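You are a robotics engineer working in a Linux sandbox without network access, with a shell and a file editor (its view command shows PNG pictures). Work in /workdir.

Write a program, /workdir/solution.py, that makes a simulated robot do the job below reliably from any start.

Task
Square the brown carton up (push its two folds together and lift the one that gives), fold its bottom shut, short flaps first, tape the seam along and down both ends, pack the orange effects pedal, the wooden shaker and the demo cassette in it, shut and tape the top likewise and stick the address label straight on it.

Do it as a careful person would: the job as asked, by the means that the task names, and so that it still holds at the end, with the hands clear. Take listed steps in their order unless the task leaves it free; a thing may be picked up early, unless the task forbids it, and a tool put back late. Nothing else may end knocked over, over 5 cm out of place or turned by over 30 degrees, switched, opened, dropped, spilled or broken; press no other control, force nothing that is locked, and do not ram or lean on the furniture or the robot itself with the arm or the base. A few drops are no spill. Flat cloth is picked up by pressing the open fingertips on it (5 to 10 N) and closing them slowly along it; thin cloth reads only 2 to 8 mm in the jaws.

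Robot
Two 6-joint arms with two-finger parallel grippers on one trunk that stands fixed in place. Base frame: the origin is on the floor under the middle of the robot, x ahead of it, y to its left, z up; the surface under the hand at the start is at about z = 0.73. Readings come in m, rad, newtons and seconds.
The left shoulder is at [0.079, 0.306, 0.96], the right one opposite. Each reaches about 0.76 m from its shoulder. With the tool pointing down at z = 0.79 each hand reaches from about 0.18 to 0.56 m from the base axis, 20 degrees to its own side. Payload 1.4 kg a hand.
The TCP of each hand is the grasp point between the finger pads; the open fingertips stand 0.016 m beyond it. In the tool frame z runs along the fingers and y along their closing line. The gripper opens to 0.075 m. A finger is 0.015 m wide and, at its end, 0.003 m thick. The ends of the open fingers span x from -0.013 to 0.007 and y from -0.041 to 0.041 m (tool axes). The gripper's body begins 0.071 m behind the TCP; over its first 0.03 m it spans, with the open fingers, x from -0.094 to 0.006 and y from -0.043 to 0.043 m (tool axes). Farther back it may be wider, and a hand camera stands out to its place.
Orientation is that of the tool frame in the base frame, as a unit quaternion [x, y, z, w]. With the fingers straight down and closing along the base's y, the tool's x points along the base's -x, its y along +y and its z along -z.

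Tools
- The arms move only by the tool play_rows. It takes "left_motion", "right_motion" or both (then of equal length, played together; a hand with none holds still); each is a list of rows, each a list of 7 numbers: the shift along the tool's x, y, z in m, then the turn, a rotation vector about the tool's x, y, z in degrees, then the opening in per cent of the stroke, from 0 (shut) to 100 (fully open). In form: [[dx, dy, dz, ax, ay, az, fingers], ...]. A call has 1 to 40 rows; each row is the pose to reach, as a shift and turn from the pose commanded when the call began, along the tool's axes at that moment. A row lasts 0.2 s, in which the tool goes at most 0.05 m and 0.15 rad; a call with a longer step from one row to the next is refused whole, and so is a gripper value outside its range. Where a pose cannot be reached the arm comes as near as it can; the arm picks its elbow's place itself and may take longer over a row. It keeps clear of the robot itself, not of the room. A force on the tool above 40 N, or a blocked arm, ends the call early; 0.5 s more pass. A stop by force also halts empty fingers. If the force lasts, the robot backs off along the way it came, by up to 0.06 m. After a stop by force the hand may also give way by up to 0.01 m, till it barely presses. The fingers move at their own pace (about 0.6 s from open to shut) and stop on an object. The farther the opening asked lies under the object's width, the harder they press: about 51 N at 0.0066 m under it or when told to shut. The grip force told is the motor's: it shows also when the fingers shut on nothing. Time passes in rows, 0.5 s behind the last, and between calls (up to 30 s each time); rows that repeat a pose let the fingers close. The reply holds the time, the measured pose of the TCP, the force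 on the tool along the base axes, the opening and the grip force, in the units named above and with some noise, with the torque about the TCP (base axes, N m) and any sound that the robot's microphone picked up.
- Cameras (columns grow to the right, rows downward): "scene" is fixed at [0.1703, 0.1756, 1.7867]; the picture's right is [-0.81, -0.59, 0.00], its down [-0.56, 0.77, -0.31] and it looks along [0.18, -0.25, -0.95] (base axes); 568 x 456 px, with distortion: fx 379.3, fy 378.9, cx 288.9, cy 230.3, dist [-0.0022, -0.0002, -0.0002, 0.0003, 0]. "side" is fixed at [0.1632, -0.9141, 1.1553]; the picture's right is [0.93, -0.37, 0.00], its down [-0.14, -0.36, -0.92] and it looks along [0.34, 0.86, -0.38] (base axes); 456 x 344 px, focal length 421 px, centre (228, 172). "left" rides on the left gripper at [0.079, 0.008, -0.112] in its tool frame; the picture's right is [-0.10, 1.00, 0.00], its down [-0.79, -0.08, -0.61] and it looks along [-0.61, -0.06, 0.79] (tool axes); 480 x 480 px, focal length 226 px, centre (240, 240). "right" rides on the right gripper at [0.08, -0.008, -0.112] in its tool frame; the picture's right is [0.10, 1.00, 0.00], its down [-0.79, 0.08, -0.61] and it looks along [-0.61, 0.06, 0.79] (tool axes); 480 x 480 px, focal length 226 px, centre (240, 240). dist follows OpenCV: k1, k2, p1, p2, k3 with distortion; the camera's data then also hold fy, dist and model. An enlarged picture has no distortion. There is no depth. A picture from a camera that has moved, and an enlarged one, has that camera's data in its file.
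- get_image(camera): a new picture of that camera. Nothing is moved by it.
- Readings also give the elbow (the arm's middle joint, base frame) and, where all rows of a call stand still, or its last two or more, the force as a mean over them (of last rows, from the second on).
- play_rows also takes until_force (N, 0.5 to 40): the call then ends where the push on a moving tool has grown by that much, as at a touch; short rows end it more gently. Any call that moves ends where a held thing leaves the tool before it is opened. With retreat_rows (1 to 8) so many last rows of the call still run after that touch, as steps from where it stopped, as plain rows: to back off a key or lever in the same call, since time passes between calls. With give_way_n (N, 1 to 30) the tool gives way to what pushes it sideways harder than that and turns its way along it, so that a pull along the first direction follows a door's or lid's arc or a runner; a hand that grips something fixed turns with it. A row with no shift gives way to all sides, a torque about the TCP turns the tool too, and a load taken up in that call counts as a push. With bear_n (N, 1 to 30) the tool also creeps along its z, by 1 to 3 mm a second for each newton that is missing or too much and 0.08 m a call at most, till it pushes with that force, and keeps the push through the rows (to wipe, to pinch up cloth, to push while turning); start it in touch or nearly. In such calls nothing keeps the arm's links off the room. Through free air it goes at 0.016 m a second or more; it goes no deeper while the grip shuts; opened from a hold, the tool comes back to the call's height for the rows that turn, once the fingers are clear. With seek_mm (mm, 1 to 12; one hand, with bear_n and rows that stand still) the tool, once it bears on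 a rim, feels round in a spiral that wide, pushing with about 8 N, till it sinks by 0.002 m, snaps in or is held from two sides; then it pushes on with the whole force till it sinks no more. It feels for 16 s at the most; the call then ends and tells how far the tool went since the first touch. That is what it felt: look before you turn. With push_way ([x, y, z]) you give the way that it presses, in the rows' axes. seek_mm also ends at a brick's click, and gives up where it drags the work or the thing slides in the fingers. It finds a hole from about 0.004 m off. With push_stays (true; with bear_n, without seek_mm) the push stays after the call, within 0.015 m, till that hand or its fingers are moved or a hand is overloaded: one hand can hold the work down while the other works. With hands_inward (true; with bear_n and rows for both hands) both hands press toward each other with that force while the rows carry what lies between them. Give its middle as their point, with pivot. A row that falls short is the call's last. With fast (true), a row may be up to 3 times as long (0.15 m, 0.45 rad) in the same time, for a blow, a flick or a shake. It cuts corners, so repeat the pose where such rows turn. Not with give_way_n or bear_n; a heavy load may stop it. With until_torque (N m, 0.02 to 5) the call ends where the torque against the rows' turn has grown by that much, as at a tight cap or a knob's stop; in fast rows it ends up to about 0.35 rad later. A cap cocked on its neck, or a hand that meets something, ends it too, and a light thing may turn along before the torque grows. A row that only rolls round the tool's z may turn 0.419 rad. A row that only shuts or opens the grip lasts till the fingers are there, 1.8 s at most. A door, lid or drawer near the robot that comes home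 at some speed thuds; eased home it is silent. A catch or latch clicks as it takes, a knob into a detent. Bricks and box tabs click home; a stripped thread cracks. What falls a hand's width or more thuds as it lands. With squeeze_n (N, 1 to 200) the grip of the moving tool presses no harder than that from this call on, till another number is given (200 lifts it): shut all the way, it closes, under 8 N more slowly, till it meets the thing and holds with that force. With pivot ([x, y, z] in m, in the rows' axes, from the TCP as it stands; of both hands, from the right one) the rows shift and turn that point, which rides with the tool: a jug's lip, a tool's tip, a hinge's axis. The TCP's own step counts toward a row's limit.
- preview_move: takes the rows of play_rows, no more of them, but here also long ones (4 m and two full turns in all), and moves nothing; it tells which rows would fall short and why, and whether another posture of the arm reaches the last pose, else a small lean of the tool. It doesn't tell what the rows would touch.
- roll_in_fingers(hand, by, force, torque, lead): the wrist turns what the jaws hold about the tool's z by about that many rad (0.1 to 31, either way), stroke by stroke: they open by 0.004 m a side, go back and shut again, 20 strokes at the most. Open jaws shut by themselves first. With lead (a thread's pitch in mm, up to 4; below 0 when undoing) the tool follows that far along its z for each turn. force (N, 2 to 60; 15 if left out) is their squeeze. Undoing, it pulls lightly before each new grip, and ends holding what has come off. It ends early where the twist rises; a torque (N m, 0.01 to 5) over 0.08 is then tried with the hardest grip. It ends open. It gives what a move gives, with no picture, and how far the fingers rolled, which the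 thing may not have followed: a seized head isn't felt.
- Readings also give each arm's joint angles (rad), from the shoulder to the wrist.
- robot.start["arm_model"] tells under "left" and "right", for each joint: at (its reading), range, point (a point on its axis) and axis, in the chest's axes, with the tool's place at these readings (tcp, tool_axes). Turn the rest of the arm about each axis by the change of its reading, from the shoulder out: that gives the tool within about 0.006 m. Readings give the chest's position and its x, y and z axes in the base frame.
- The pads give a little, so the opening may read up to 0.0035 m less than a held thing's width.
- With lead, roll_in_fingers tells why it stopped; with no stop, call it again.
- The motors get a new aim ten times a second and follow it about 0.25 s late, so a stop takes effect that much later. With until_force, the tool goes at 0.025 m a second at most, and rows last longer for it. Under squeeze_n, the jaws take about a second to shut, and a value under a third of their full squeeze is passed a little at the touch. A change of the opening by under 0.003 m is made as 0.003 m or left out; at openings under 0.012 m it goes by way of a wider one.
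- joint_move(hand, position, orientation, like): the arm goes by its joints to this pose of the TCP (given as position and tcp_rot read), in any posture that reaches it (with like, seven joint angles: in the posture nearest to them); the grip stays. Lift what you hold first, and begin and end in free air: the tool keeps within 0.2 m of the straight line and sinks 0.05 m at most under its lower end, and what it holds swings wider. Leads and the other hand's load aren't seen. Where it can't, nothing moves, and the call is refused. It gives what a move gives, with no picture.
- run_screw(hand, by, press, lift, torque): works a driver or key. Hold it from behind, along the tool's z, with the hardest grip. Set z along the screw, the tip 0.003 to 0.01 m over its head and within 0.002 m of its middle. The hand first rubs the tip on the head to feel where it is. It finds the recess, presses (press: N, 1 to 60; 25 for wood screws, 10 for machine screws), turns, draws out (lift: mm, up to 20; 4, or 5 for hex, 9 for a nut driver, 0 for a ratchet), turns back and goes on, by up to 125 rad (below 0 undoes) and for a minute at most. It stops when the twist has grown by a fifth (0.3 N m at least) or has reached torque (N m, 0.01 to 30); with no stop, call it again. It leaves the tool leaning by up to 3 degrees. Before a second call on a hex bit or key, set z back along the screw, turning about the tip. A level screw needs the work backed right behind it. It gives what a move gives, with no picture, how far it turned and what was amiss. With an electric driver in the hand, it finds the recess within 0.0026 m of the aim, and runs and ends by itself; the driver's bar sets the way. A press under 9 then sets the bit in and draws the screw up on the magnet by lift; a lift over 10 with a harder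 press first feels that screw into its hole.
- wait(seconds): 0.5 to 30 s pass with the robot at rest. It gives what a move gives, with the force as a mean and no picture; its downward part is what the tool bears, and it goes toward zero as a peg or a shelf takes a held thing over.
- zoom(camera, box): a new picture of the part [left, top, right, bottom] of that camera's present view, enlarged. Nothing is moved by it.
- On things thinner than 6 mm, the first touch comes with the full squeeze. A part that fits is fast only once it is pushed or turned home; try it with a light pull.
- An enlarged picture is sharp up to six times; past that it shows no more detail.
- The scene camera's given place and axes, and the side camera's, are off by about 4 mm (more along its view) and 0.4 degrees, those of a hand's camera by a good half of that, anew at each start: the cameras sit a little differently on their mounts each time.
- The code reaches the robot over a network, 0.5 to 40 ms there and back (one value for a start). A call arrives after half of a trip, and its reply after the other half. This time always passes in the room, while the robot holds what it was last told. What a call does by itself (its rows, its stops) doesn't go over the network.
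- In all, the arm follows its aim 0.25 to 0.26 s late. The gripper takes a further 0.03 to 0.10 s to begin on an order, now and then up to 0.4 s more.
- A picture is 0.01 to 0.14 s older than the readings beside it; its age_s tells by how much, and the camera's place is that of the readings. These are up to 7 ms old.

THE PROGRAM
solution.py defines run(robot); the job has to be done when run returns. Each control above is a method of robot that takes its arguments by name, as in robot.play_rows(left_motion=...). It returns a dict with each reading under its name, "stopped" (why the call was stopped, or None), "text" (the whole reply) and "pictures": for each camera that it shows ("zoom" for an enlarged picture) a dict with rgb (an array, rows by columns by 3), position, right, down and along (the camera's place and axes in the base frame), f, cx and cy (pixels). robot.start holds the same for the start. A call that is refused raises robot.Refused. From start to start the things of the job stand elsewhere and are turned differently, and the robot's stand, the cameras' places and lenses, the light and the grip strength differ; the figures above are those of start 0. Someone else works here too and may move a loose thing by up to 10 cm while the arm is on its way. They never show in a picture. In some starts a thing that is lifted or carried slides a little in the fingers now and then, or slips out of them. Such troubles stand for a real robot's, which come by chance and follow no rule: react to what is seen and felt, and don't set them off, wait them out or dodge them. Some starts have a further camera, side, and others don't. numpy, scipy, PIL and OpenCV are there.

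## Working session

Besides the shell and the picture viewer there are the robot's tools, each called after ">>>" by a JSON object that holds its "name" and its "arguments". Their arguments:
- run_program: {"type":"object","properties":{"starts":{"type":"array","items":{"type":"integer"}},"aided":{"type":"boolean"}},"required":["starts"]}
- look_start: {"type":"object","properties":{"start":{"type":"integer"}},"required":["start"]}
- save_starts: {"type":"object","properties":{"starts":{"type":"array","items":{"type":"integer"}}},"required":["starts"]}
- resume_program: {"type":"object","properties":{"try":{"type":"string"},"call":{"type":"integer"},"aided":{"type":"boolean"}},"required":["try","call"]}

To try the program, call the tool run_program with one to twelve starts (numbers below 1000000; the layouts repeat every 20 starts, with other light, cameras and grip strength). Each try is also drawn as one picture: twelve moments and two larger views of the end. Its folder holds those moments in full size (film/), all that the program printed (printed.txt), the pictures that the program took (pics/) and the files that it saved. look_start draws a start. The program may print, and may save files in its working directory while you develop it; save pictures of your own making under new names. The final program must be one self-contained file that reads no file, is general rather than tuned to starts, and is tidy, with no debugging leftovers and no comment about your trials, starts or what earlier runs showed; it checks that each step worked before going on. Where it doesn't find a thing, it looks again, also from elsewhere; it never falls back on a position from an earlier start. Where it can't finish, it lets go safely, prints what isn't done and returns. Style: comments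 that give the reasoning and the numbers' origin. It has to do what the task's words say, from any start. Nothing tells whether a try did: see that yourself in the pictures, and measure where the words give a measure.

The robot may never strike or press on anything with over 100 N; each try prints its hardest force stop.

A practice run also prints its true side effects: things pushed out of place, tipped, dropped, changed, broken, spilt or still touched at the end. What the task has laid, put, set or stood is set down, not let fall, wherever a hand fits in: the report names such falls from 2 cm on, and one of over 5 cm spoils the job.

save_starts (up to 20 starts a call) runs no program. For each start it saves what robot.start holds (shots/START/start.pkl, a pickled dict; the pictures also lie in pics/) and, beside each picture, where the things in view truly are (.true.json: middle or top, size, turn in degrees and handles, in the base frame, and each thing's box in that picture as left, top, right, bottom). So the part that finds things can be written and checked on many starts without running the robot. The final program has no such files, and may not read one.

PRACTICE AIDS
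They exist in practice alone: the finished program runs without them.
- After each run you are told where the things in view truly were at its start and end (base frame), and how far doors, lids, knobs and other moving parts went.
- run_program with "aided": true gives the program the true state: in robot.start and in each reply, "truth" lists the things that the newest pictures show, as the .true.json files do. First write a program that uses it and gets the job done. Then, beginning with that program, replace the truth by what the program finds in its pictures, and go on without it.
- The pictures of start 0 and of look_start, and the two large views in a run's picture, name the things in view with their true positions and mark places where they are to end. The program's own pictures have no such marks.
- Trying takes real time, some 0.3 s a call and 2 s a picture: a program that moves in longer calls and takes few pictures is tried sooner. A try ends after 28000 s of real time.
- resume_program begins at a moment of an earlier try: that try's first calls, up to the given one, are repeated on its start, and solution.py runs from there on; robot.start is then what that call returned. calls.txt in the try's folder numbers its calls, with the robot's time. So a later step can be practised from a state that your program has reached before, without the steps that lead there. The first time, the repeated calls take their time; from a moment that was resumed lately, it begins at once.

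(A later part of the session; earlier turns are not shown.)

View /workdir/v/scenes0.png

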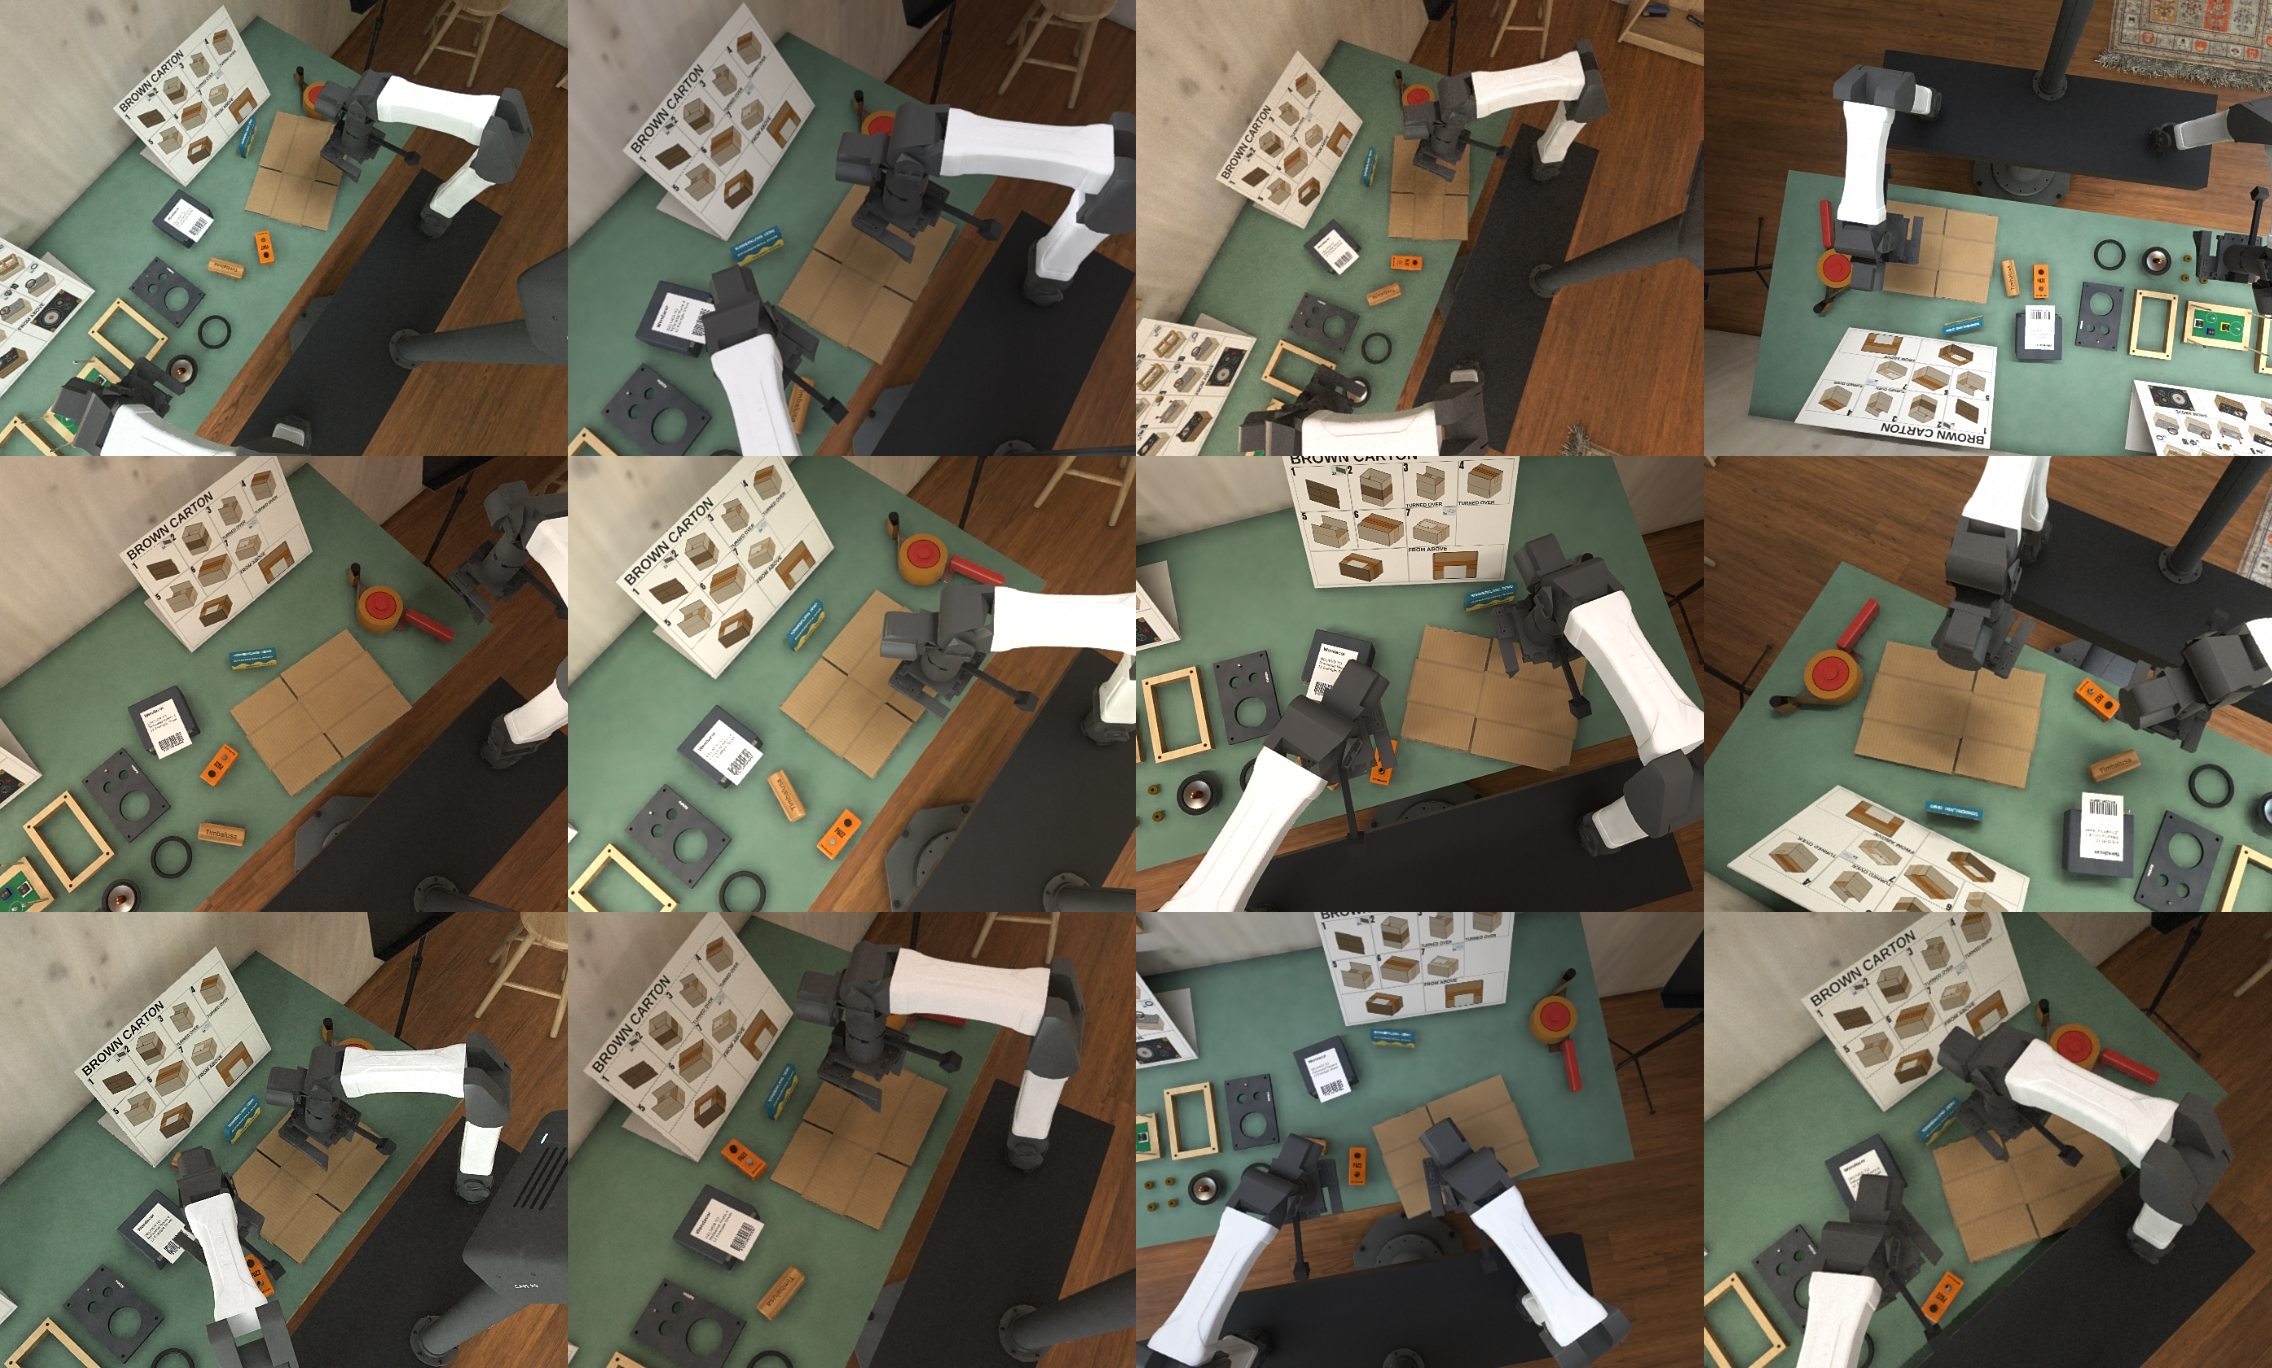

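View /workdir/v/scenes1.png

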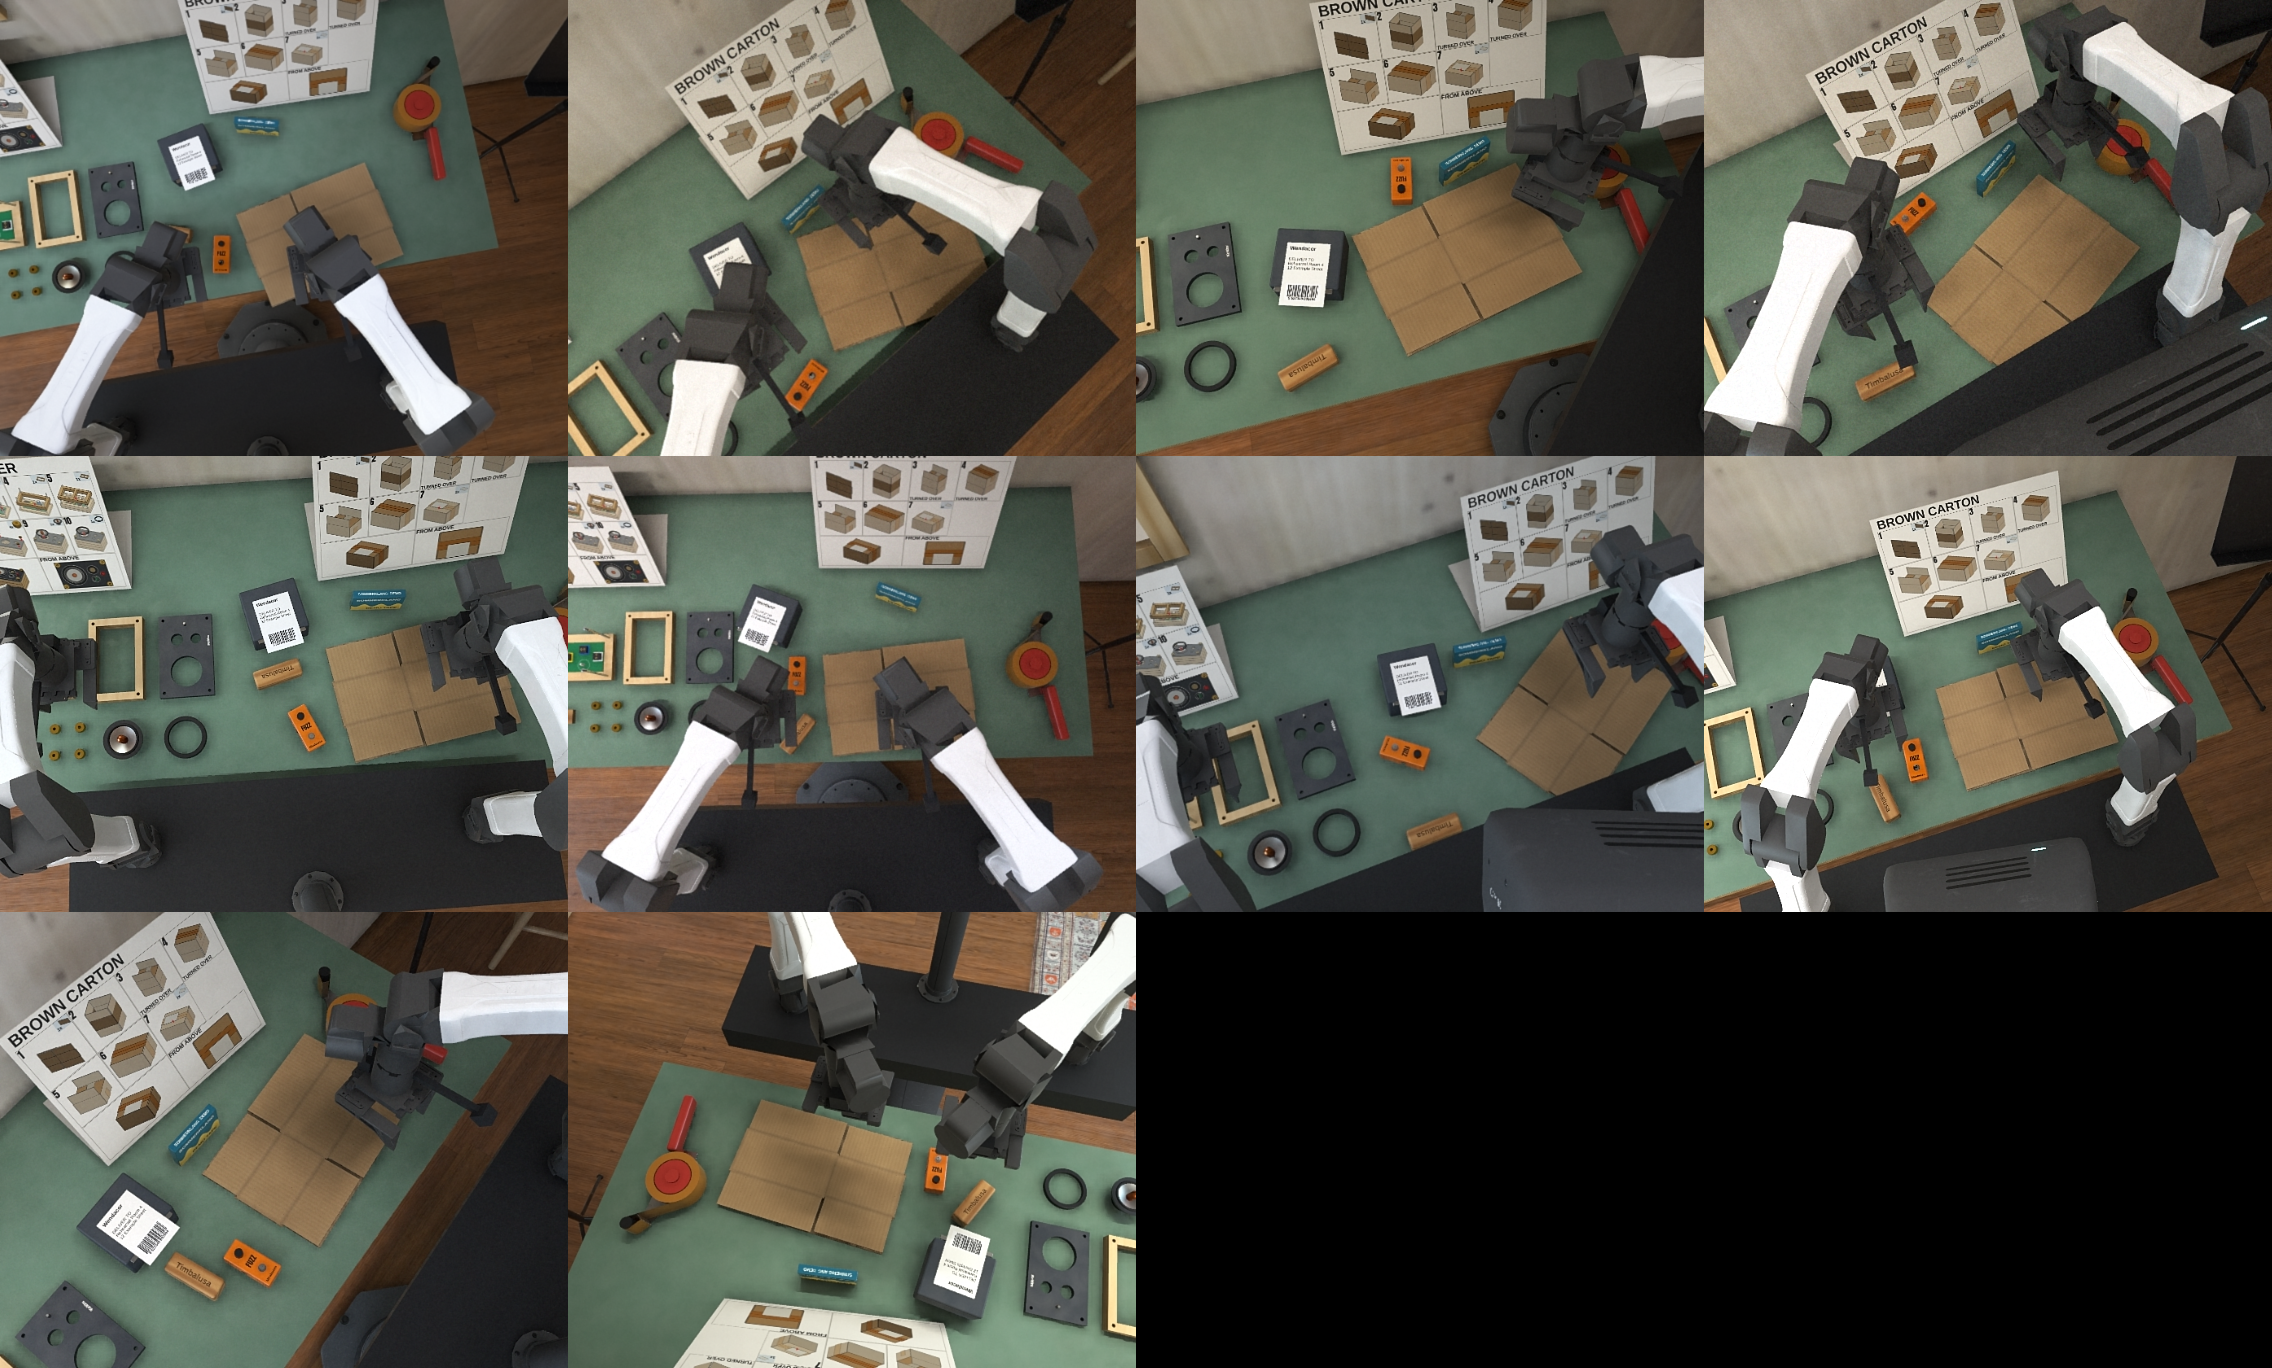

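```bash
cd /workdir; python3 -c "
import pickle, json, glob, numpy as np
for n in range(20):
    s=pickle.load(open(f'shots/{n}/start.pkl','rb'))
    T={}
    for f in glob.glob(f'shots/{n}/pics/*.true.json'):
        for t in json.load(open(f))['things']: T[t['name']]=t
    print('==',n,list(s['pictures']),np.round(s['pictures']['scene']['position'],2),s['pictures']['scene']['f'], s['left_position'],s['right_position'], s['chest position'])
    for k,t in T.items():
        if any(w in k for w in ['woofer','brass','plywood']): continue
        if 'moves' in t and n>1: 
            if 'wall' in k: print('    ',k,t['pivot'],t['axis'],t['now'])
            continue
        print('    ',k,{a:b for a,b in t.items() if a not in('name','box','tilt','moves','shut_open')})
" | cut -c1-200 | head -230
```

```text
== 0 ['scene', 'right', 'left', 'side'] [0.17 0.18 1.79] 379.3 [0.3018, 0.396, 0.9611] [0.278, -0.2795, 0.9631] [-0.0002, 0.0, 0.9599]
     orange effects pedal {'centre': [0.396, -0.019, 0.749], 'size': [0.04, 0.092, 0.039], 'yaw': 48.0, 'foot_top_z': [0.73, 0.769]}
     brown carton inside {'top': [0.394, -0.234, 0.808], 'size': [0.198, 0.138], 'yaw': -69.0}
     wooden shaker {'centre': [0.445, 0.092, 0.748], 'size': [0.036, 0.1, 0.036], 'yaw': -69.0, 'foot_top_z': [0.73, 0.766]}
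     demo cassette {'centre': [0.648, -0.266, 0.765], 'size': [0.109, 0.017, 0.07], 'yaw': -70.0, 'foot_top_z': [0.73, 0.8]}
     address label {'centre': [0.6, 0.052, 0.805], 'size': [0.076, 0.114, 0.0], 'yaw': -88.0, 'foot_top_z': [0.804, 0.806]}
     brown carton left bottom flap {'centre': [0.346, -0.22, 0.738], 'handles': [[0.326, -0.253, 0.739]], 'axis': [0.35, -0.94, 0.03], 'pivot': [0.382, -0.207, 0.738], 'now': 0.0}
     brown carton front bottom flap {'centre': [0.353, -0.25, 0.732], 'handles': [[0.313, -0.228, 0.732]], 'axis': [-0.35, 0.94, 0.0], 'pivot': [0.389, -0.236, 0.732], 'now': 0.0}
     brown carton back bottom flap {'centre': [0.405, -0.39, 0.741], 'handles': [[0.389, -0.432, 0.741]], 'axis': [0.35, -0.94, 0.0], 'pivot': [0.441, -0.377, 0.741], 'now': 0.0}
     brown carton left wall {'centre': [0.425, -0.19, 0.738], 'axis': [-0.94, -0.35, 0.0], 'pivot': [0.452, -0.261, 0.739], 'now': 2.0}
     brown carton right bottom flap {'centre': [0.42, -0.417, 0.734], 'handles': [[0.383, -0.405, 0.734]], 'axis': [-0.35, 0.94, -0.03], 'pivot': [0.455, -0.404, 0.734], 'now': -0.0}
     brown carton back wall {'centre': [0.489, -0.359, 0.741], 'axis': [-0.94, -0.35, 0.0], 'pivot': [0.525, -0.457, 0.739], 'now': 178.0}
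== 1 ['scene', 'right', 'left', 'side'] [0.17 0.14 1.76] 500.6 [0.32, 0.0979, 0.9631] [0.2758, -0.1882, 1.0247] [0.0, -0.0001, 0.9599]
     brown carton {'centre': [0.369, -0.127, 0.732], 'size': [0.21, 0.101, 0.004], 'yaw': -85.0, 'foot_top_z': [0.73, 0.733]}
     orange effects pedal {'centre': [0.484, 0.063, 0.749], 'size': [0.04, 0.092, 0.039], 'yaw': 8.0, 'foot_top_z': [0.73, 0.769]}
     brown carton inside {'top': [0.324, -0.13, 0.808], 'size': [0.198, 0.138], 'yaw': -85.0}
     wooden shaker {'centre': [0.323, 0.118, 0.748], 'size': [0.036, 0.1, 0.036], 'yaw': 21.0, 'foot_top_z': [0.73, 0.766]}
     demo cassette {'centre': [0.591, -0.09, 0.765], 'size': [0.109, 0.017, 0.07], 'yaw': -116.0, 'foot_top_z': [0.73, 0.8]}
     address label {'centre': [0.591, 0.115, 0.805], 'size': [0.076, 0.114, 0.0], 'yaw': -70.0, 'foot_top_z': [0.804, 0.806]}
     brown carton front bottom flap {'centre': [0.28, -0.134, 0.732], 'handles': [[0.248, -0.103, 0.732]], 'axis': [-0.08, 1.0, 0.0], 'pivot': [0.318, -0.131, 0.732], 'now': 0.0}
     brown carton left bottom flap {'centre': [0.282, -0.104, 0.738], 'handles': [[0.254, -0.13, 0.739]], 'axis': [0.08, -1.0, 0.03], 'pivot': [0.32, -0.1, 0.738], 'now': 0.0}
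     brown carton left wall {'centre': [0.366, -0.097, 0.738], 'axis': [-1.0, -0.08, 0.0], 'pivot': [0.373, -0.171, 0.739], 'now': 2.0}
     brown carton back bottom flap {'centre': [0.293, -0.283, 0.741], 'handles': [[0.266, -0.32, 0.741]], 'axis': [0.08, -1.0, 0.0], 'pivot': [0.331, -0.28, 0.741], 'now': 0.0}
     brown carton back wall {'centre': [0.381, -0.276, 0.741], 'axis': [-1.0, -0.08, 0.0], 'pivot': [0.39, -0.381, 0.739], 'now': 178.0}
     brown carton right bottom flap {'centre': [0.299, -0.313, 0.734], 'handles': [[0.268, -0.292, 0.734]], 'axis': [-0.08, 1.0, -0.03], 'pivot': [0.337, -0.31, 0.734], 'now': -0.0}
     brown carton left top flap {'centre': [0.451, -0.089, 0.738], 'handles': [[0.481, -0.087, 0.738]], 'axis': [-0.08, 1.0, -0.03], 'pivot': [0.413, -0.093, 0.738], 'now': 0.0}
     brown carton front top flap {'centre': [0.457, -0.119, 0.732], 'handles': [[0.487, -0.117, 0.732]], 'axis': [0.08, -1.0, 0.0], 'pivot': [0.419, -0.122, 0.732], 'now': 0.0}
     brown carton back top flap {'centre': [0.47, -0.268, 0.741], 'handles': [[0.5, -0.266, 0.741]], 'axis': [-0.08, 1.0, 0.0], 'pivot': [0.432, -0.272, 0.741], 'now': 0.0}
== 2 ['scene', 'right', 'left', 'side'] [0.21 0.21 1.78] 343.6 [0.2785, 0.441, 1.0122] [0.2872, -0.1663, 1.0016] [-0.0001, 0.0, 0.9599]
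     brown carton {'centre': [0.336, -0.112, 0.732], 'size': [0.21, 0.101, 0.004], 'yaw': -70.0, 'foot_top_z': [0.73, 0.733]}
     orange effects pedal {'centre': [0.331, 0.083, 0.749], 'size': [0.04, 0.092, 0.039], 'yaw': 110.0, 'foot_top_z': [0.73, 0.769]}
     brown carton inside {'top': [0.294, -0.127, 0.808], 'size': [0.198, 0.138], 'yaw': -70.0}
     wooden shaker {'centre': [0.355, 0.195, 0.748], 'size': [0.036, 0.1, 0.036], 'yaw': -46.0, 'foot_top_z': [0.73, 0.766]}
     demo cassette {'centre': [0.562, -0.156, 0.765], 'size': [0.109, 0.017, 0.07], 'yaw': -78.0, 'foot_top_z': [0.73, 0.8]}
     address label {'centre': [0.527, 0.138, 0.805], 'size': [0.076, 0.114, 0.0], 'yaw': -113.0, 'foot_top_z': [0.804, 0.806]}
     brown carton left wall [0.352, -0.154, 0.739] [-0.94, -0.34, 0.0] 2.0
     brown carton back wall [0.423, -0.351, 0.739] [-0.94, -0.34, 0.0] 178.0
== 3 ['scene', 'right', 'left', 'side'] [ 0.4  -0.09  1.85] 392.5 [0.2928, 0.4123, 0.961] [0.3522, -0.3033, 0.9633] [-0.0001, 0.0, 0.9599]
     orange effects pedal {'centre': [0.465, 0.059, 0.749], 'size': [0.04, 0.092, 0.039], 'yaw': 99.0, 'foot_top_z': [0.73, 0.769]}
     brown carton inside {'top': [0.38, -0.185, 0.808], 'size': [0.198, 0.138], 'yaw': -90.0}
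     wooden shaker {'centre': [0.466, -0.027, 0.748], 'size': [0.036, 0.1, 0.036], 'yaw': 109.0, 'foot_top_z': [0.73, 0.766]}
     demo cassette {'centre': [0.61, -0.137, 0.765], 'size': [0.109, 0.017, 0.07], 'yaw': -70.0, 'foot_top_z': [0.73, 0.8]}
     address label {'centre': [0.582, 0.065, 0.805], 'size': [0.076, 0.114, 0.0], 'yaw': -83.0, 'foot_top_z': [0.804, 0.806]}
     brown carton back wall [0.425, -0.44, 0.739] [-1.0, 0.0, 0.0] 178.0
     brown carton right wall [0.425, -0.29, 0.733] [-1.0, 0.0, 0.0] 2.0
     brown carton left wall [0.425, -0.23, 0.739] [-1.0, 0.0, 0.0] 2.0
== 4 ['scene', 'right', 'left', 'side'] [0.22 0.13 1.83] 473.5 [0.2516, 0.475, 0.9626] [0.2712, -0.449, 0.9968] [0.0, 0.0001, 0.9598]
     brown carton {'centre': [0.398, -0.048, 0.732], 'size': [0.21, 0.101, 0.004], 'yaw': -96.0, 'foot_top_z': [0.73, 0.733]}
     orange effects pedal {'centre': [0.445, 0.14, 0.749], 'size': [0.04, 0.092, 0.039], 'yaw': 12.0, 'foot_top_z': [0.73, 0.769]}
     brown carton inside {'top': [0.353, -0.043, 0.808], 'size': [0.198, 0.138], 'yaw': -96.0}
     wooden shaker {'centre': [0.326, 0.231, 0.748], 'size': [0.036, 0.1, 0.036], 'yaw': 129.0, 'foot_top_z': [0.73, 0.766]}
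     demo cassette {'centre': [0.584, -0.083, 0.765], 'size': [0.109, 0.017, 0.07], 'yaw': -125.0, 'foot_top_z': [0.73, 0.8]}
     address label {'centre': [0.576, 0.176, 0.805], 'size': [0.076, 0.114, 0.0], 'yaw': -105.0, 'foot_top_z': [0.804, 0.806]}
     red tape gun {'centre': [0.442, -0.421, 0.759], 'size': [0.307, 0.125, 0.058], 'yaw': 16.0, 'foot_top_z': [0.73, 0.788], 'handles': [[0.357, -0.463, 0.759]]}
     brown carton right wall [0.386, -0.153, 0.733] [-0.99, 0.11, 0.0] 2.0
     oak parts strip {'centre': [0.375, 0.735, 0.736], 'size': [0.13, 0.034, 0.012], 'yaw': -90.0, 'foot_top_z': [0.73, 0.742]}
== 5 ['scene', 'right', 'left', 'side'] [0.26 0.17 1.82] 531.1 [0.2659, 0.4557, 0.9622] [0.3046, -0.1353, 0.9998] [-0.0001, 0.0, 0.9601]
     brown carton {'centre': [0.475, -0.085, 0.732], 'size': [0.21, 0.101, 0.004], 'yaw': -90.0, 'foot_top_z': [0.73, 0.733]}
     orange effects pedal {'centre': [0.336, 0.144, 0.749], 'size': [0.04, 0.092, 0.039], 'yaw': 178.0, 'foot_top_z': [0.73, 0.769]}
     brown carton inside {'top': [0.43, -0.085, 0.808], 'size': [0.198, 0.138], 'yaw': -90.0}
     wooden shaker {'centre': [0.465, 0.149, 0.748], 'size': [0.036, 0.1, 0.036], 'yaw': -112.0, 'foot_top_z': [0.73, 0.766]}
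     demo cassette {'centre': [0.665, -0.16, 0.765], 'size': [0.109, 0.017, 0.07], 'yaw': -88.0, 'foot_top_z': [0.73, 0.8]}
     address label {'centre': [0.6, 0.155, 0.805], 'size': [0.076, 0.114, 0.0], 'yaw': -90.0, 'foot_top_z': [0.804, 0.806]}
     brown carton left wall [0.475, -0.13, 0.739] [-1.0, 0.0, 0.0] 2.0
     brown carton back wall [0.475, -0.34, 0.739] [-1.0, 0.0, 0.0] 178.0
     brown carton right wall [0.475, -0.19, 0.733] [-1.0, 0.0, 0.0] 2.0
== 6 ['scene', 'right', 'left', 'side'] [ 0.25 -0.04  1.74] 474.8 [0.2661, 0.0633, 1.0087] [0.3575, -0.2546, 0.9638] [0.0, -0.0002, 0.96]
     brown carton {'centre': [0.387, -0.152, 0.732], 'size': [0.21, 0.101, 0.004], 'yaw': -118.0, 'foot_top_z': [0.73, 0.733]}
     orange effects pedal {'centre': [0.282, 0.041, 0.749], 'size': [0.04, 0.092, 0.039], 'yaw': -116.0, 'foot_top_z': [0.73, 0.769]}
     brown carton inside {'top': [0.347, -0.131, 0.808], 'size': [0.198, 0.138], 'yaw': -118.0}
     wooden shaker {'centre': [0.301, 0.171, 0.748], 'size': [0.036, 0.1, 0.036], 'yaw': 129.0, 'foot_top_z': [0.73, 0.766]}
     demo cassette {'centre': [0.56, -0.266, 0.765], 'size': [0.109, 0.017, 0.07], 'yaw': -91.0, 'foot_top_z': [0.73, 0.8]}
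     address label {'centre': [0.473, 0.094, 0.805], 'size': [0.076, 0.114, 0.0], 'yaw': -119.0, 'foot_top_z': [0.804, 0.806]}
     brown carton back wall [0.268, -0.377, 0.739] [-0.89, 0.47, 0.0] 178.0
     brown carton left wall [0.366, -0.191, 0.739] [-0.89, 0.47, 0.0] 2.0
     red tape gun {'centre': [0.432, -0.489, 0.759], 'size': [0.307, 0.125, 0.058], 'yaw': 20.0, 'foot_top_z': [0.73, 0.788], 'handles': [[0.35, -0.537, 0.759]]}
     label feeder {'centre': [0.496, 0.081, 0.767], 'size': [0.12, 0.118, 0.075], 'yaw': -119.0, 'foot_top_z': [0.73, 0.805]}
== 7 ['scene', 'right', 'left', 'side'] [ 0.6  -0.11  1.71] 474.0 [0.2712, 0.0357, 0.964] [0.3045, -0.25, 0.9963] [0.0001, 0.0, 0.96]
     brown carton {'centre': [0.393, -0.221, 0.732], 'size': [0.21, 0.101, 0.004], 'yaw': -76.0, 'foot_top_z': [0.73, 0.733]}
     orange effects pedal {'centre': [0.253, -0.033, 0.749], 'size': [0.04, 0.092, 0.039], 'yaw': -16.0, 'foot_top_z': [0.73, 0.769]}
     brown carton inside {'top': [0.35, -0.232, 0.808], 'size': [0.198, 0.138], 'yaw': -76.0}
     wooden shaker {'centre': [0.369, 0.05, 0.748], 'size': [0.036, 0.1, 0.036], 'yaw': 47.0, 'foot_top_z': [0.73, 0.766]}
     demo cassette {'centre': [0.588, -0.193, 0.765], 'size': [0.109, 0.017, 0.07], 'yaw': -73.0, 'foot_top_z': [0.73, 0.8]}
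     address label {'centre': [0.493, 0.063, 0.805], 'size': [0.076, 0.114, 0.0], 'yaw': -69.0, 'foot_top_z': [0.804, 0.806]}
     brown carton left wall [0.404, -0.264, 0.739] [-0.97, -0.25, 0.0] 2.0
     brown carton back wall [0.456, -0.468, 0.739] [-0.97, -0.25, 0.0] 178.0
     label feeder {'centre': [0.517, 0.072, 0.767], 'size': [0.12, 0.118, 0.075], 'yaw': -69.0, 'foot_top_z': [0.73, 0.805]}
== 8 ['scene', 'right', 'left', 'side'] [0.06 0.29 2.01] 611.5 [0.3121, 0.1158, 0.9635] [0.2989, -0.1494, 0.9635] [-0.0, 0.0, 0.96]
     brown carton {'centre': [0.375, -0.085, 0.732], 'size': [0.21, 0.101, 0.004], 'yaw': -90.0, 'foot_top_z': [0.73, 0.733]}
     orange effects pedal {'centre': [0.306, 0.097, 0.749], 'size': [0.04, 0.092, 0.039], 'yaw': -114.0, 'foot_top_z': [0.73, 0.769]}
     brown carton inside {'top': [0.33, -0.085, 0.808], 'size': [0.198, 0.138], 'yaw': -90.0}
     wooden shaker {'centre': [0.576, -0.005, 0.748], 'size': [0.036, 0.1, 0.036], 'yaw': 108.0, 'foot_top_z': [0.73, 0.766]}
     demo cassette {'centre': [0.565, -0.16, 0.765], 'size': [0.109, 0.017, 0.07], 'yaw': -88.0, 'foot_top_z': [0.73, 0.8]}
     address label {'centre': [0.5, 0.155, 0.805], 'size': [0.076, 0.114, 0.0], 'yaw': -90.0, 'foot_top_z': [0.804, 0.806]}
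     brown carton back wall [0.375, -0.34, 0.739] [-1.0, 0.0, 0.0] 178.0
     brown carton left wall [0.375, -0.13, 0.739] [-1.0, 0.0, 0.0] 2.0
     label feeder {'centre': [0.526, 0.155, 0.767], 'size': [0.12, 0.118, 0.075], 'yaw': -90.0, 'foot_top_z': [0.73, 0.805]}
== 9 ['scene', 'right', 'left', 'side'] [0.17 0.2  1.82] 560.4 [0.3014, 0.3995, 0.9617] [0.3183, -0.2322, 1.023] [0.0001, -0.0, 0.9601]
     brown carton {'centre': [0.375, -0.185, 0.732], 'size': [0.21, 0.101, 0.004], 'yaw': -90.0, 'foot_top_z': [0.73, 0.733]}
     orange effects pedal {'centre': [0.564, -0.095, 0.749], 'size': [0.04, 0.092, 0.039], 'yaw': -102.0, 'foot_top_z': [0.73, 0.769]}
     brown carton inside {'top': [0.33, -0.185, 0.808], 'size': [0.198, 0.138], 'yaw': -90.0}
     wooden shaker {'centre': [0.364, 0.108, 0.748], 'size': [0.036, 0.1, 0.036], 'yaw': -13.0, 'foot_top_z': [0.73, 0.766]}
     demo cassette {'centre': [0.565, -0.26, 0.765], 'size': [0.109, 0.017, 0.07], 'yaw': -88.0, 'foot_top_z': [0.73, 0.8]}
     address label {'centre': [0.5, 0.055, 0.805], 'size': [0.076, 0.114, 0.0], 'yaw': -90.0, 'foot_top_z': [0.804, 0.806]}
     brown carton left wall [0.375, -0.23, 0.739] [-1.0, 0.0, 0.0] 2.0
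     brown carton back wall [0.375, -0.44, 0.739] [-1.0, 0.0, 0.0] 178.0
== 10 ['scene', 'right', 'left', 'side'] [ 0.34 -0.11  1.79] 419.8 [0.3166, 0.1026, 0.9638] [0.2839, -0.1748, 1.0114] [-0.0001, -0.0001, 0.9601]
     brown carton {'centre': [0.398, -0.132, 0.732], 'size': [0.21, 0.101, 0.004], 'yaw': -78.0, 'foot_top_z': [0.73, 0.733]}
     orange effects pedal {'centre': [0.405, 0.043, 0.749], 'size': [0.04, 0.092, 0.039], 'yaw': -101.0, 'foot_top_z': [0.73, 0.769]}
     brown carton inside {'top': [0.355, -0.141, 0.808], 'size': [0.198, 0.138], 'yaw': -78.0}
     wooden shaker {'centre': [0.478, 0.159, 0.748], 'size': [0.036, 0.1, 0.036], 'yaw': 162.0, 'foot_top_z': [0.73, 0.766]}
     demo cassette {'centre': [0.706, -0.099, 0.765], 'size': [0.109, 0.017, 0.07], 'yaw': -105.0, 'foot_top_z': [0.73, 0.8]}
     address label {'centre': [0.63, 0.071, 0.805], 'size': [0.076, 0.114, 0.0], 'yaw': -78.0, 'foot_top_z': [0.804, 0.806]}
     brown carton left wall [0.407, -0.176, 0.739] [-0.98, -0.2, 0.0] 2.0
     brown carton back wall [0.45, -0.381, 0.739] [-0.98, -0.2, 0.0] 178.0
== 11 ['scene', 'right', 'left', 'side'] [ 0.18 -0.06  1.77] 497.3 [0.27, 0.0462, 0.9637] [0.3232, -0.2261, 0.9637] [0.0001, 0.0001, 0.9602]
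     brown carton {'centre': [0.322, -0.175, 0.732], 'size': [0.21, 0.101, 0.004], 'yaw': -111.0, 'foot_top_z': [0.73, 0.733]}
     orange effects pedal {'centre': [0.229, 0.046, 0.749], 'size': [0.04, 0.092, 0.039], 'yaw': 14.0, 'foot_top_z': [0.73, 0.769]}
     brown carton inside {'top': [0.28, -0.159, 0.808], 'size': [0.198, 0.138], 'yaw': -111.0}
     wooden shaker {'centre': [0.363, 0.065, 0.748], 'size': [0.036, 0.1, 0.036], 'yaw': 113.0, 'foot_top_z': [0.73, 0.766]}
     demo cassette {'centre': [0.503, -0.174, 0.765], 'size': [0.109, 0.017, 0.07], 'yaw': -85.0, 'foot_top_z': [0.73, 0.8]}
     address label {'centre': [0.483, 0.016, 0.805], 'size': [0.076, 0.114, 0.0], 'yaw': -101.0, 'foot_top_z': [0.804, 0.806]}
     brown carton left wall [0.306, -0.217, 0.739] [-0.93, 0.36, 0.0] 2.0
     brown carton back wall [0.231, -0.413, 0.739] [-0.93, 0.36, 0.0] 178.0
     brown carton right wall [0.284, -0.273, 0.733] [-0.93, 0.36, 0.0] 2.0
== 12 ['scene', 'right', 'left', 'side'] [0.29 0.3  1.8 ] 603.5 [0.2591, 0.4643, 0.9623] [0.3013, -0.1444, 0.9922] [0.0002, 0.0001, 0.9599]
     brown carton {'centre': [0.478, -0.008, 0.732], 'size': [0.21, 0.101, 0.004], 'yaw': -123.0, 'foot_top_z': [0.73, 0.733]}
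     orange effects pedal {'centre': [0.617, -0.136, 0.749], 'size': [0.04, 0.092, 0.039], 'yaw': 33.0, 'foot_top_z': [0.73, 0.769]}
     brown carton inside {'top': [0.441, 0.016, 0.808], 'size': [0.198, 0.138], 'yaw': -123.0}
     wooden shaker {'centre': [0.561, 0.253, 0.748], 'size': [0.036, 0.1, 0.036], 'yaw': -28.0, 'foot_top_z': [0.73, 0.766]}
     demo cassette {'centre': [0.53, -0.227, 0.765], 'size': [0.109, 0.017, 0.07], 'yaw': -114.0, 'foot_top_z': [0.73, 0.8]}
     address label {'centre': [0.646, 0.128, 0.805], 'size': [0.076, 0.114, 0.0], 'yaw': -152.0, 'foot_top_z': [0.804, 0.806]}
     brown carton back wall [0.338, -0.221, 0.739] [-0.84, 0.55, 0.0] 178.0
     red tape gun {'centre': [0.267, -0.332, 0.759], 'size': [0.307, 0.125, 0.058], 'yaw': -45.0, 'foot_top_z': [0.73, 0.788], 'handles': [[0.189, -0.278, 0.759]]}
     brown carton left wall [0.453, -0.046, 0.739] [-0.84, 0.55, 0.0] 2.0
== 13 ['scene', 'right', 'left', 'side'] [0.03 0.06 1.74] 555.3 [0.2651, 0.0681, 1.0006] [0.361, -0.2968, 0.9633] [-0.0, 0.0002, 0.9603]
     brown carton {'centre': [0.274, -0.117, 0.732], 'size': [0.21, 0.101, 0.004], 'yaw': -71.0, 'foot_top_z': [0.73, 0.733]}
     orange effects pedal {'centre': [0.52, -0.047, 0.749], 'size': [0.04, 0.092, 0.039], 'yaw': -163.0, 'foot_top_z': [0.73, 0.769]}
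     brown carton inside {'top': [0.231, -0.131, 0.808], 'size': [0.198, 0.138], 'yaw': -71.0}
     wooden shaker {'centre': [0.259, 0.141, 0.748], 'size': [0.036, 0.1, 0.036], 'yaw': 177.0, 'foot_top_z': [0.73, 0.766]}
     demo cassette {'centre': [0.518, -0.237, 0.765], 'size': [0.109, 0.017, 0.07], 'yaw': -68.0, 'foot_top_z': [0.73, 0.8]}
     address label {'centre': [0.455, 0.132, 0.805], 'size': [0.076, 0.114, 0.0], 'yaw': -78.0, 'foot_top_z': [0.804, 0.806]}
     brown carton back wall [0.356, -0.358, 0.739] [-0.95, -0.32, 0.0] 178.0
     brown carton right wall [0.308, -0.216, 0.733] [-0.95, -0.32, 0.0] 2.0
     red tape gun {'centre': [0.397, -0.5, 0.759], 'size': [0.307, 0.125, 0.058], 'yaw': 0.0, 'foot_top_z': [0.73, 0.788], 'handles': [[0.304, -0.517, 0.759]]}
     brown carton left wall [0.288, -0.159, 0.739] [-0.95, -0.32, 0.0] 2.0
== 14 ['scene', 'right', 'left', 'side'] [0.12 0.03 1.85] 533.7 [0.3026, 0.3923, 0.9615] [0.2963, -0.2604, 0.9635] [0.0001, 0.0002, 0.96]
     orange effects pedal {'centre': [0.265, -0.007, 0.749], 'size': [0.04, 0.092, 0.039], 'yaw': -65.0, 'foot_top_z': [0.73, 0.769]}
     brown carton inside {'top': [0.285, -0.19, 0.808], 'size': [0.198, 0.138], 'yaw': -80.0}
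     wooden shaker {'centre': [0.383, 0.045, 0.748], 'size': [0.036, 0.1, 0.036], 'yaw': 15.0, 'foot_top_z': [0.73, 0.766]}
     demo cassette {'centre': [0.527, -0.177, 0.765], 'size': [0.109, 0.017, 0.07], 'yaw': -92.0, 'foot_top_z': [0.73, 0.8]}
     address label {'centre': [0.479, 0.037, 0.805], 'size': [0.076, 0.114, 0.0], 'yaw': -77.0, 'foot_top_z': [0.804, 0.806]}
     brown carton back wall [0.372, -0.433, 0.739] [-0.99, -0.17, 0.0] 178.0
     brown carton left wall [0.337, -0.226, 0.739] [-0.99, -0.17, 0.0] 2.0
== 15 ['scene', 'right', 'left', 'side'] [ 0.32 -0.02  1.79] 426.3 [0.3014, 0.1446, 0.9638] [0.3055, -0.1313, 0.9973] [-0.0001, 0.0001, 0.96]
     brown carton {'centre': [0.398, -0.054, 0.732], 'size': [0.21, 0.101, 0.004], 'yaw': -85.0, 'foot_top_z': [0.73, 0.733]}
     orange effects pedal {'centre': [0.462, 0.12, 0.749], 'size': [0.04, 0.092, 0.039], 'yaw': -93.0, 'foot_top_z': [0.73, 0.769]}
     brown carton inside {'top': [0.354, -0.058, 0.808], 'size': [0.198, 0.138], 'yaw': -85.0}
     wooden shaker {'centre': [0.32, 0.118, 0.748], 'size': [0.036, 0.1, 0.036], 'yaw': -128.0, 'foot_top_z': [0.73, 0.766]}
     demo cassette {'centre': [0.649, -0.13, 0.765], 'size': [0.109, 0.017, 0.07], 'yaw': -113.0, 'foot_top_z': [0.73, 0.8]}
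     address label {'centre': [0.577, 0.193, 0.805], 'size': [0.076, 0.114, 0.0], 'yaw': -112.0, 'foot_top_z': [0.804, 0.806]}
     brown carton back wall [0.421, -0.308, 0.739] [-1.0, -0.09, 0.0] 178.0
     brown carton left wall [0.402, -0.099, 0.739] [-1.0, -0.09, 0.0] 2.0
     label feeder {'centre': [0.601, 0.184, 0.767], 'size': [0.12, 0.118, 0.075], 'yaw': -112.0, 'foot_top_z': [0.73, 0.805]}
== 16 ['scene', 'right', 'left', 'side'] [-0.01  0.11  1.86] 591.7 [0.316, 0.3466, 0.963] [0.2621, -0.295, 1.0313] [-0.0, 0.0001, 0.9599]
     brown carton {'centre': [0.292, -0.272, 0.732], 'size': [0.21, 0.101, 0.004], 'yaw': -58.0, 'foot_top_z': [0.73, 0.733]}
     orange effects pedal {'centre': [0.363, 0.024, 0.749], 'size': [0.04, 0.092, 0.039], 'yaw': 142.0, 'foot_top_z': [0.73, 0.769]}
     brown carton inside {'top': [0.254, -0.296, 0.808], 'size': [0.198, 0.138], 'yaw': -58.0}
     wooden shaker {'centre': [0.2, 0.025, 0.748], 'size': [0.036, 0.1, 0.036], 'yaw': 0.0, 'foot_top_z': [0.73, 0.766]}
     demo cassette {'centre': [0.511, -0.192, 0.765], 'size': [0.109, 0.017, 0.07], 'yaw': -98.0, 'foot_top_z': [0.73, 0.8]}
     address label {'centre': [0.468, -0.037, 0.805], 'size': [0.076, 0.114, 0.0], 'yaw': -97.0, 'foot_top_z': [0.804, 0.806]}
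     speaker back panel {'centre': [0.42, 0.515, 0.788], 'size': [0.18, 0.115, 0.115], 'yaw': -90.0, 'foot_top_z': [0.73, 0.845]}
     brown carton left wall [0.316, -0.31, 0.739] [-0.85, -0.52, 0.0] 2.0
     grey baffle {'centre': [0.44, 0.188, 0.741], 'size': [0.18, 0.115, 0.022], 'yaw': 0.0, 'foot_top_z': [0.73, 0.752]}
== 17 ['scene', 'right', 'left', 'side'] [-0.02 -0.    2.05] 611.5 [0.3209, 0.0944, 0.9651] [0.3143, -0.2388, 1.0311] [-0.0, 0.0, 0.9601]
     brown carton {'centre': [0.375, -0.135, 0.732], 'size': [0.21, 0.101, 0.004], 'yaw': -90.0, 'foot_top_z': [0.73, 0.733]}
     orange effects pedal {'centre': [0.347, 0.056, 0.749], 'size': [0.04, 0.092, 0.039], 'yaw': -94.0, 'foot_top_z': [0.73, 0.769]}
     brown carton inside {'top': [0.33, -0.135, 0.808], 'size': [0.198, 0.138], 'yaw': -90.0}
     wooden shaker {'centre': [0.286, 0.142, 0.748], 'size': [0.036, 0.1, 0.036], 'yaw': 99.0, 'foot_top_z': [0.73, 0.766]}
     demo cassette {'centre': [0.565, -0.21, 0.765], 'size': [0.109, 0.017, 0.07], 'yaw': -88.0, 'foot_top_z': [0.73, 0.8]}
     address label {'centre': [0.5, 0.105, 0.805], 'size': [0.076, 0.114, 0.0], 'yaw': -90.0, 'foot_top_z': [0.804, 0.806]}
     label feeder {'centre': [0.526, 0.105, 0.767], 'size': [0.12, 0.118, 0.075], 'yaw': -90.0, 'foot_top_z': [0.73, 0.805]}
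     brown carton back wall [0.375, -0.39, 0.739] [-1.0, 0.0, 0.0] 178.0
     brown carton right wall [0.375, -0.24, 0.733] [-1.0, 0.0, 0.0] 2.0
     brown carton left wall [0.375, -0.18, 0.739] [-1.0, 0.0, 0.0] 2.0
== 18 ['scene', 'right', 'left', 'side'] [0.21 0.26 1.78] 611.5 [0.2565, 0.4714, 0.9621] [0.2995, -0.1475, 0.9638] [0.0001, 0.0001, 0.9598]
     brown carton {'centre': [0.451, -0.067, 0.732], 'size': [0.21, 0.101, 0.004], 'yaw': -86.0, 'foot_top_z': [0.73, 0.733]}
     orange effects pedal {'centre': [0.393, 0.119, 0.749], 'size': [0.04, 0.092, 0.039], 'yaw': -84.0, 'foot_top_z': [0.73, 0.769]}
     brown carton inside {'top': [0.407, -0.07, 0.808], 'size': [0.198, 0.138], 'yaw': -86.0}
     wooden shaker {'centre': [0.456, 0.195, 0.748], 'size': [0.036, 0.1, 0.036], 'yaw': 97.0, 'foot_top_z': [0.73, 0.766]}
     demo cassette {'centre': [0.617, 0.0, 0.765], 'size': [0.109, 0.017, 0.07], 'yaw': -92.0, 'foot_top_z': [0.73, 0.8]}
     address label {'centre': [0.57, 0.192, 0.805], 'size': [0.076, 0.114, 0.0], 'yaw': -88.0, 'foot_top_z': [0.804, 0.806]}
     brown carton back wall [0.469, -0.321, 0.739] [-1.0, -0.07, 0.0] 178.0
     brown carton left wall [0.454, -0.112, 0.739] [-1.0, -0.07, 0.0] 2.0
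== 19 ['scene', 'right', 'left', 'side'] [ 0.69 -0.02  1.66] 462.0 [0.3179, 0.1004, 0.9638] [0.3086, -0.119, 0.9636] [-0.0001, 0.0001, 0.96]
     brown carton {'centre': [0.399, -0.097, 0.732], 'size': [0.21, 0.101, 0.004], 'yaw': -94.0, 'foot_top_z': [0.73, 0.733]}
     orange effects pedal {'centre': [0.338, 0.073, 0.749], 'size': [0.04, 0.092, 0.039], 'yaw': -87.0, 'foot_top_z': [0.73, 0.769]}
     brown carton inside {'top': [0.354, -0.093, 0.808], 'size': [0.198, 0.138], 'yaw': -94.0}
     wooden shaker {'centre': [0.393, 0.157, 0.748], 'size': [0.036, 0.1, 0.036], 'yaw': 61.0, 'foot_top_z': [0.73, 0.766]}
     demo cassette {'centre': [0.596, -0.096, 0.765], 'size': [0.109, 0.017, 0.07], 'yaw': -84.0, 'foot_top_z': [0.73, 0.8]}
     address label {'centre': [0.523, 0.14, 0.805], 'size': [0.076, 0.114, 0.0], 'yaw': -98.0, 'foot_top_z': [0.804, 0.806]}
     brown carton left wall [0.395, -0.142, 0.739] [-1.0, 0.08, 0.0] 2.0
     brown carton back wall [0.38, -0.351, 0.739] [-1.0, 0.08, 0.0] 178.0
     brown carton right wall [0.391, -0.201, 0.733] [-1.0, 0.08, 0.0] 2.0
     label feeder {'centre': [0.549, 0.136, 0.767], 'size': [0.12, 0.118, 0.075], 'yaw': -98.0, 'foot_top_z': [0.73, 0.805]}
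```

```bash
cd /workdir; cat > solution.py <<'EOF'
import numpy as np, time, os, sys
from PIL import Image
def proj(p, X):
    d=np.array(X)-p['position']; z=d@p['along']
    return p['cx']+p['f']*(d@p['right'])/z, p['cy']+p['f']*(d@p['down'])/z
def run(robot):
    s=robot.start
    print([k for k in dir(robot)])
    print(s.get('truth'))
    for cam,box in [('scene',[115,10,315,210]),('scene',[120,60,220,160]),('scene',[190,10,290,110]),('scene',[160,110,260,210]),('scene',[220,70,320,170]),('scene',[330,90,470,210]),('scene',[110,210,220,320]),('scene',[220,165,420,345])]:
        r=robot.zoom(camera=cam,box=box)
        print(r.keys(), r['text'], {k:(v if k!='rgb' else v.shape) for k,v in r['pictures']['zoom'].items()})
    r=robot.get_image(camera='side')
    r=robot.zoom(camera='side',box=[228,100,456,344])
EOF
```

```text
(no output)
```

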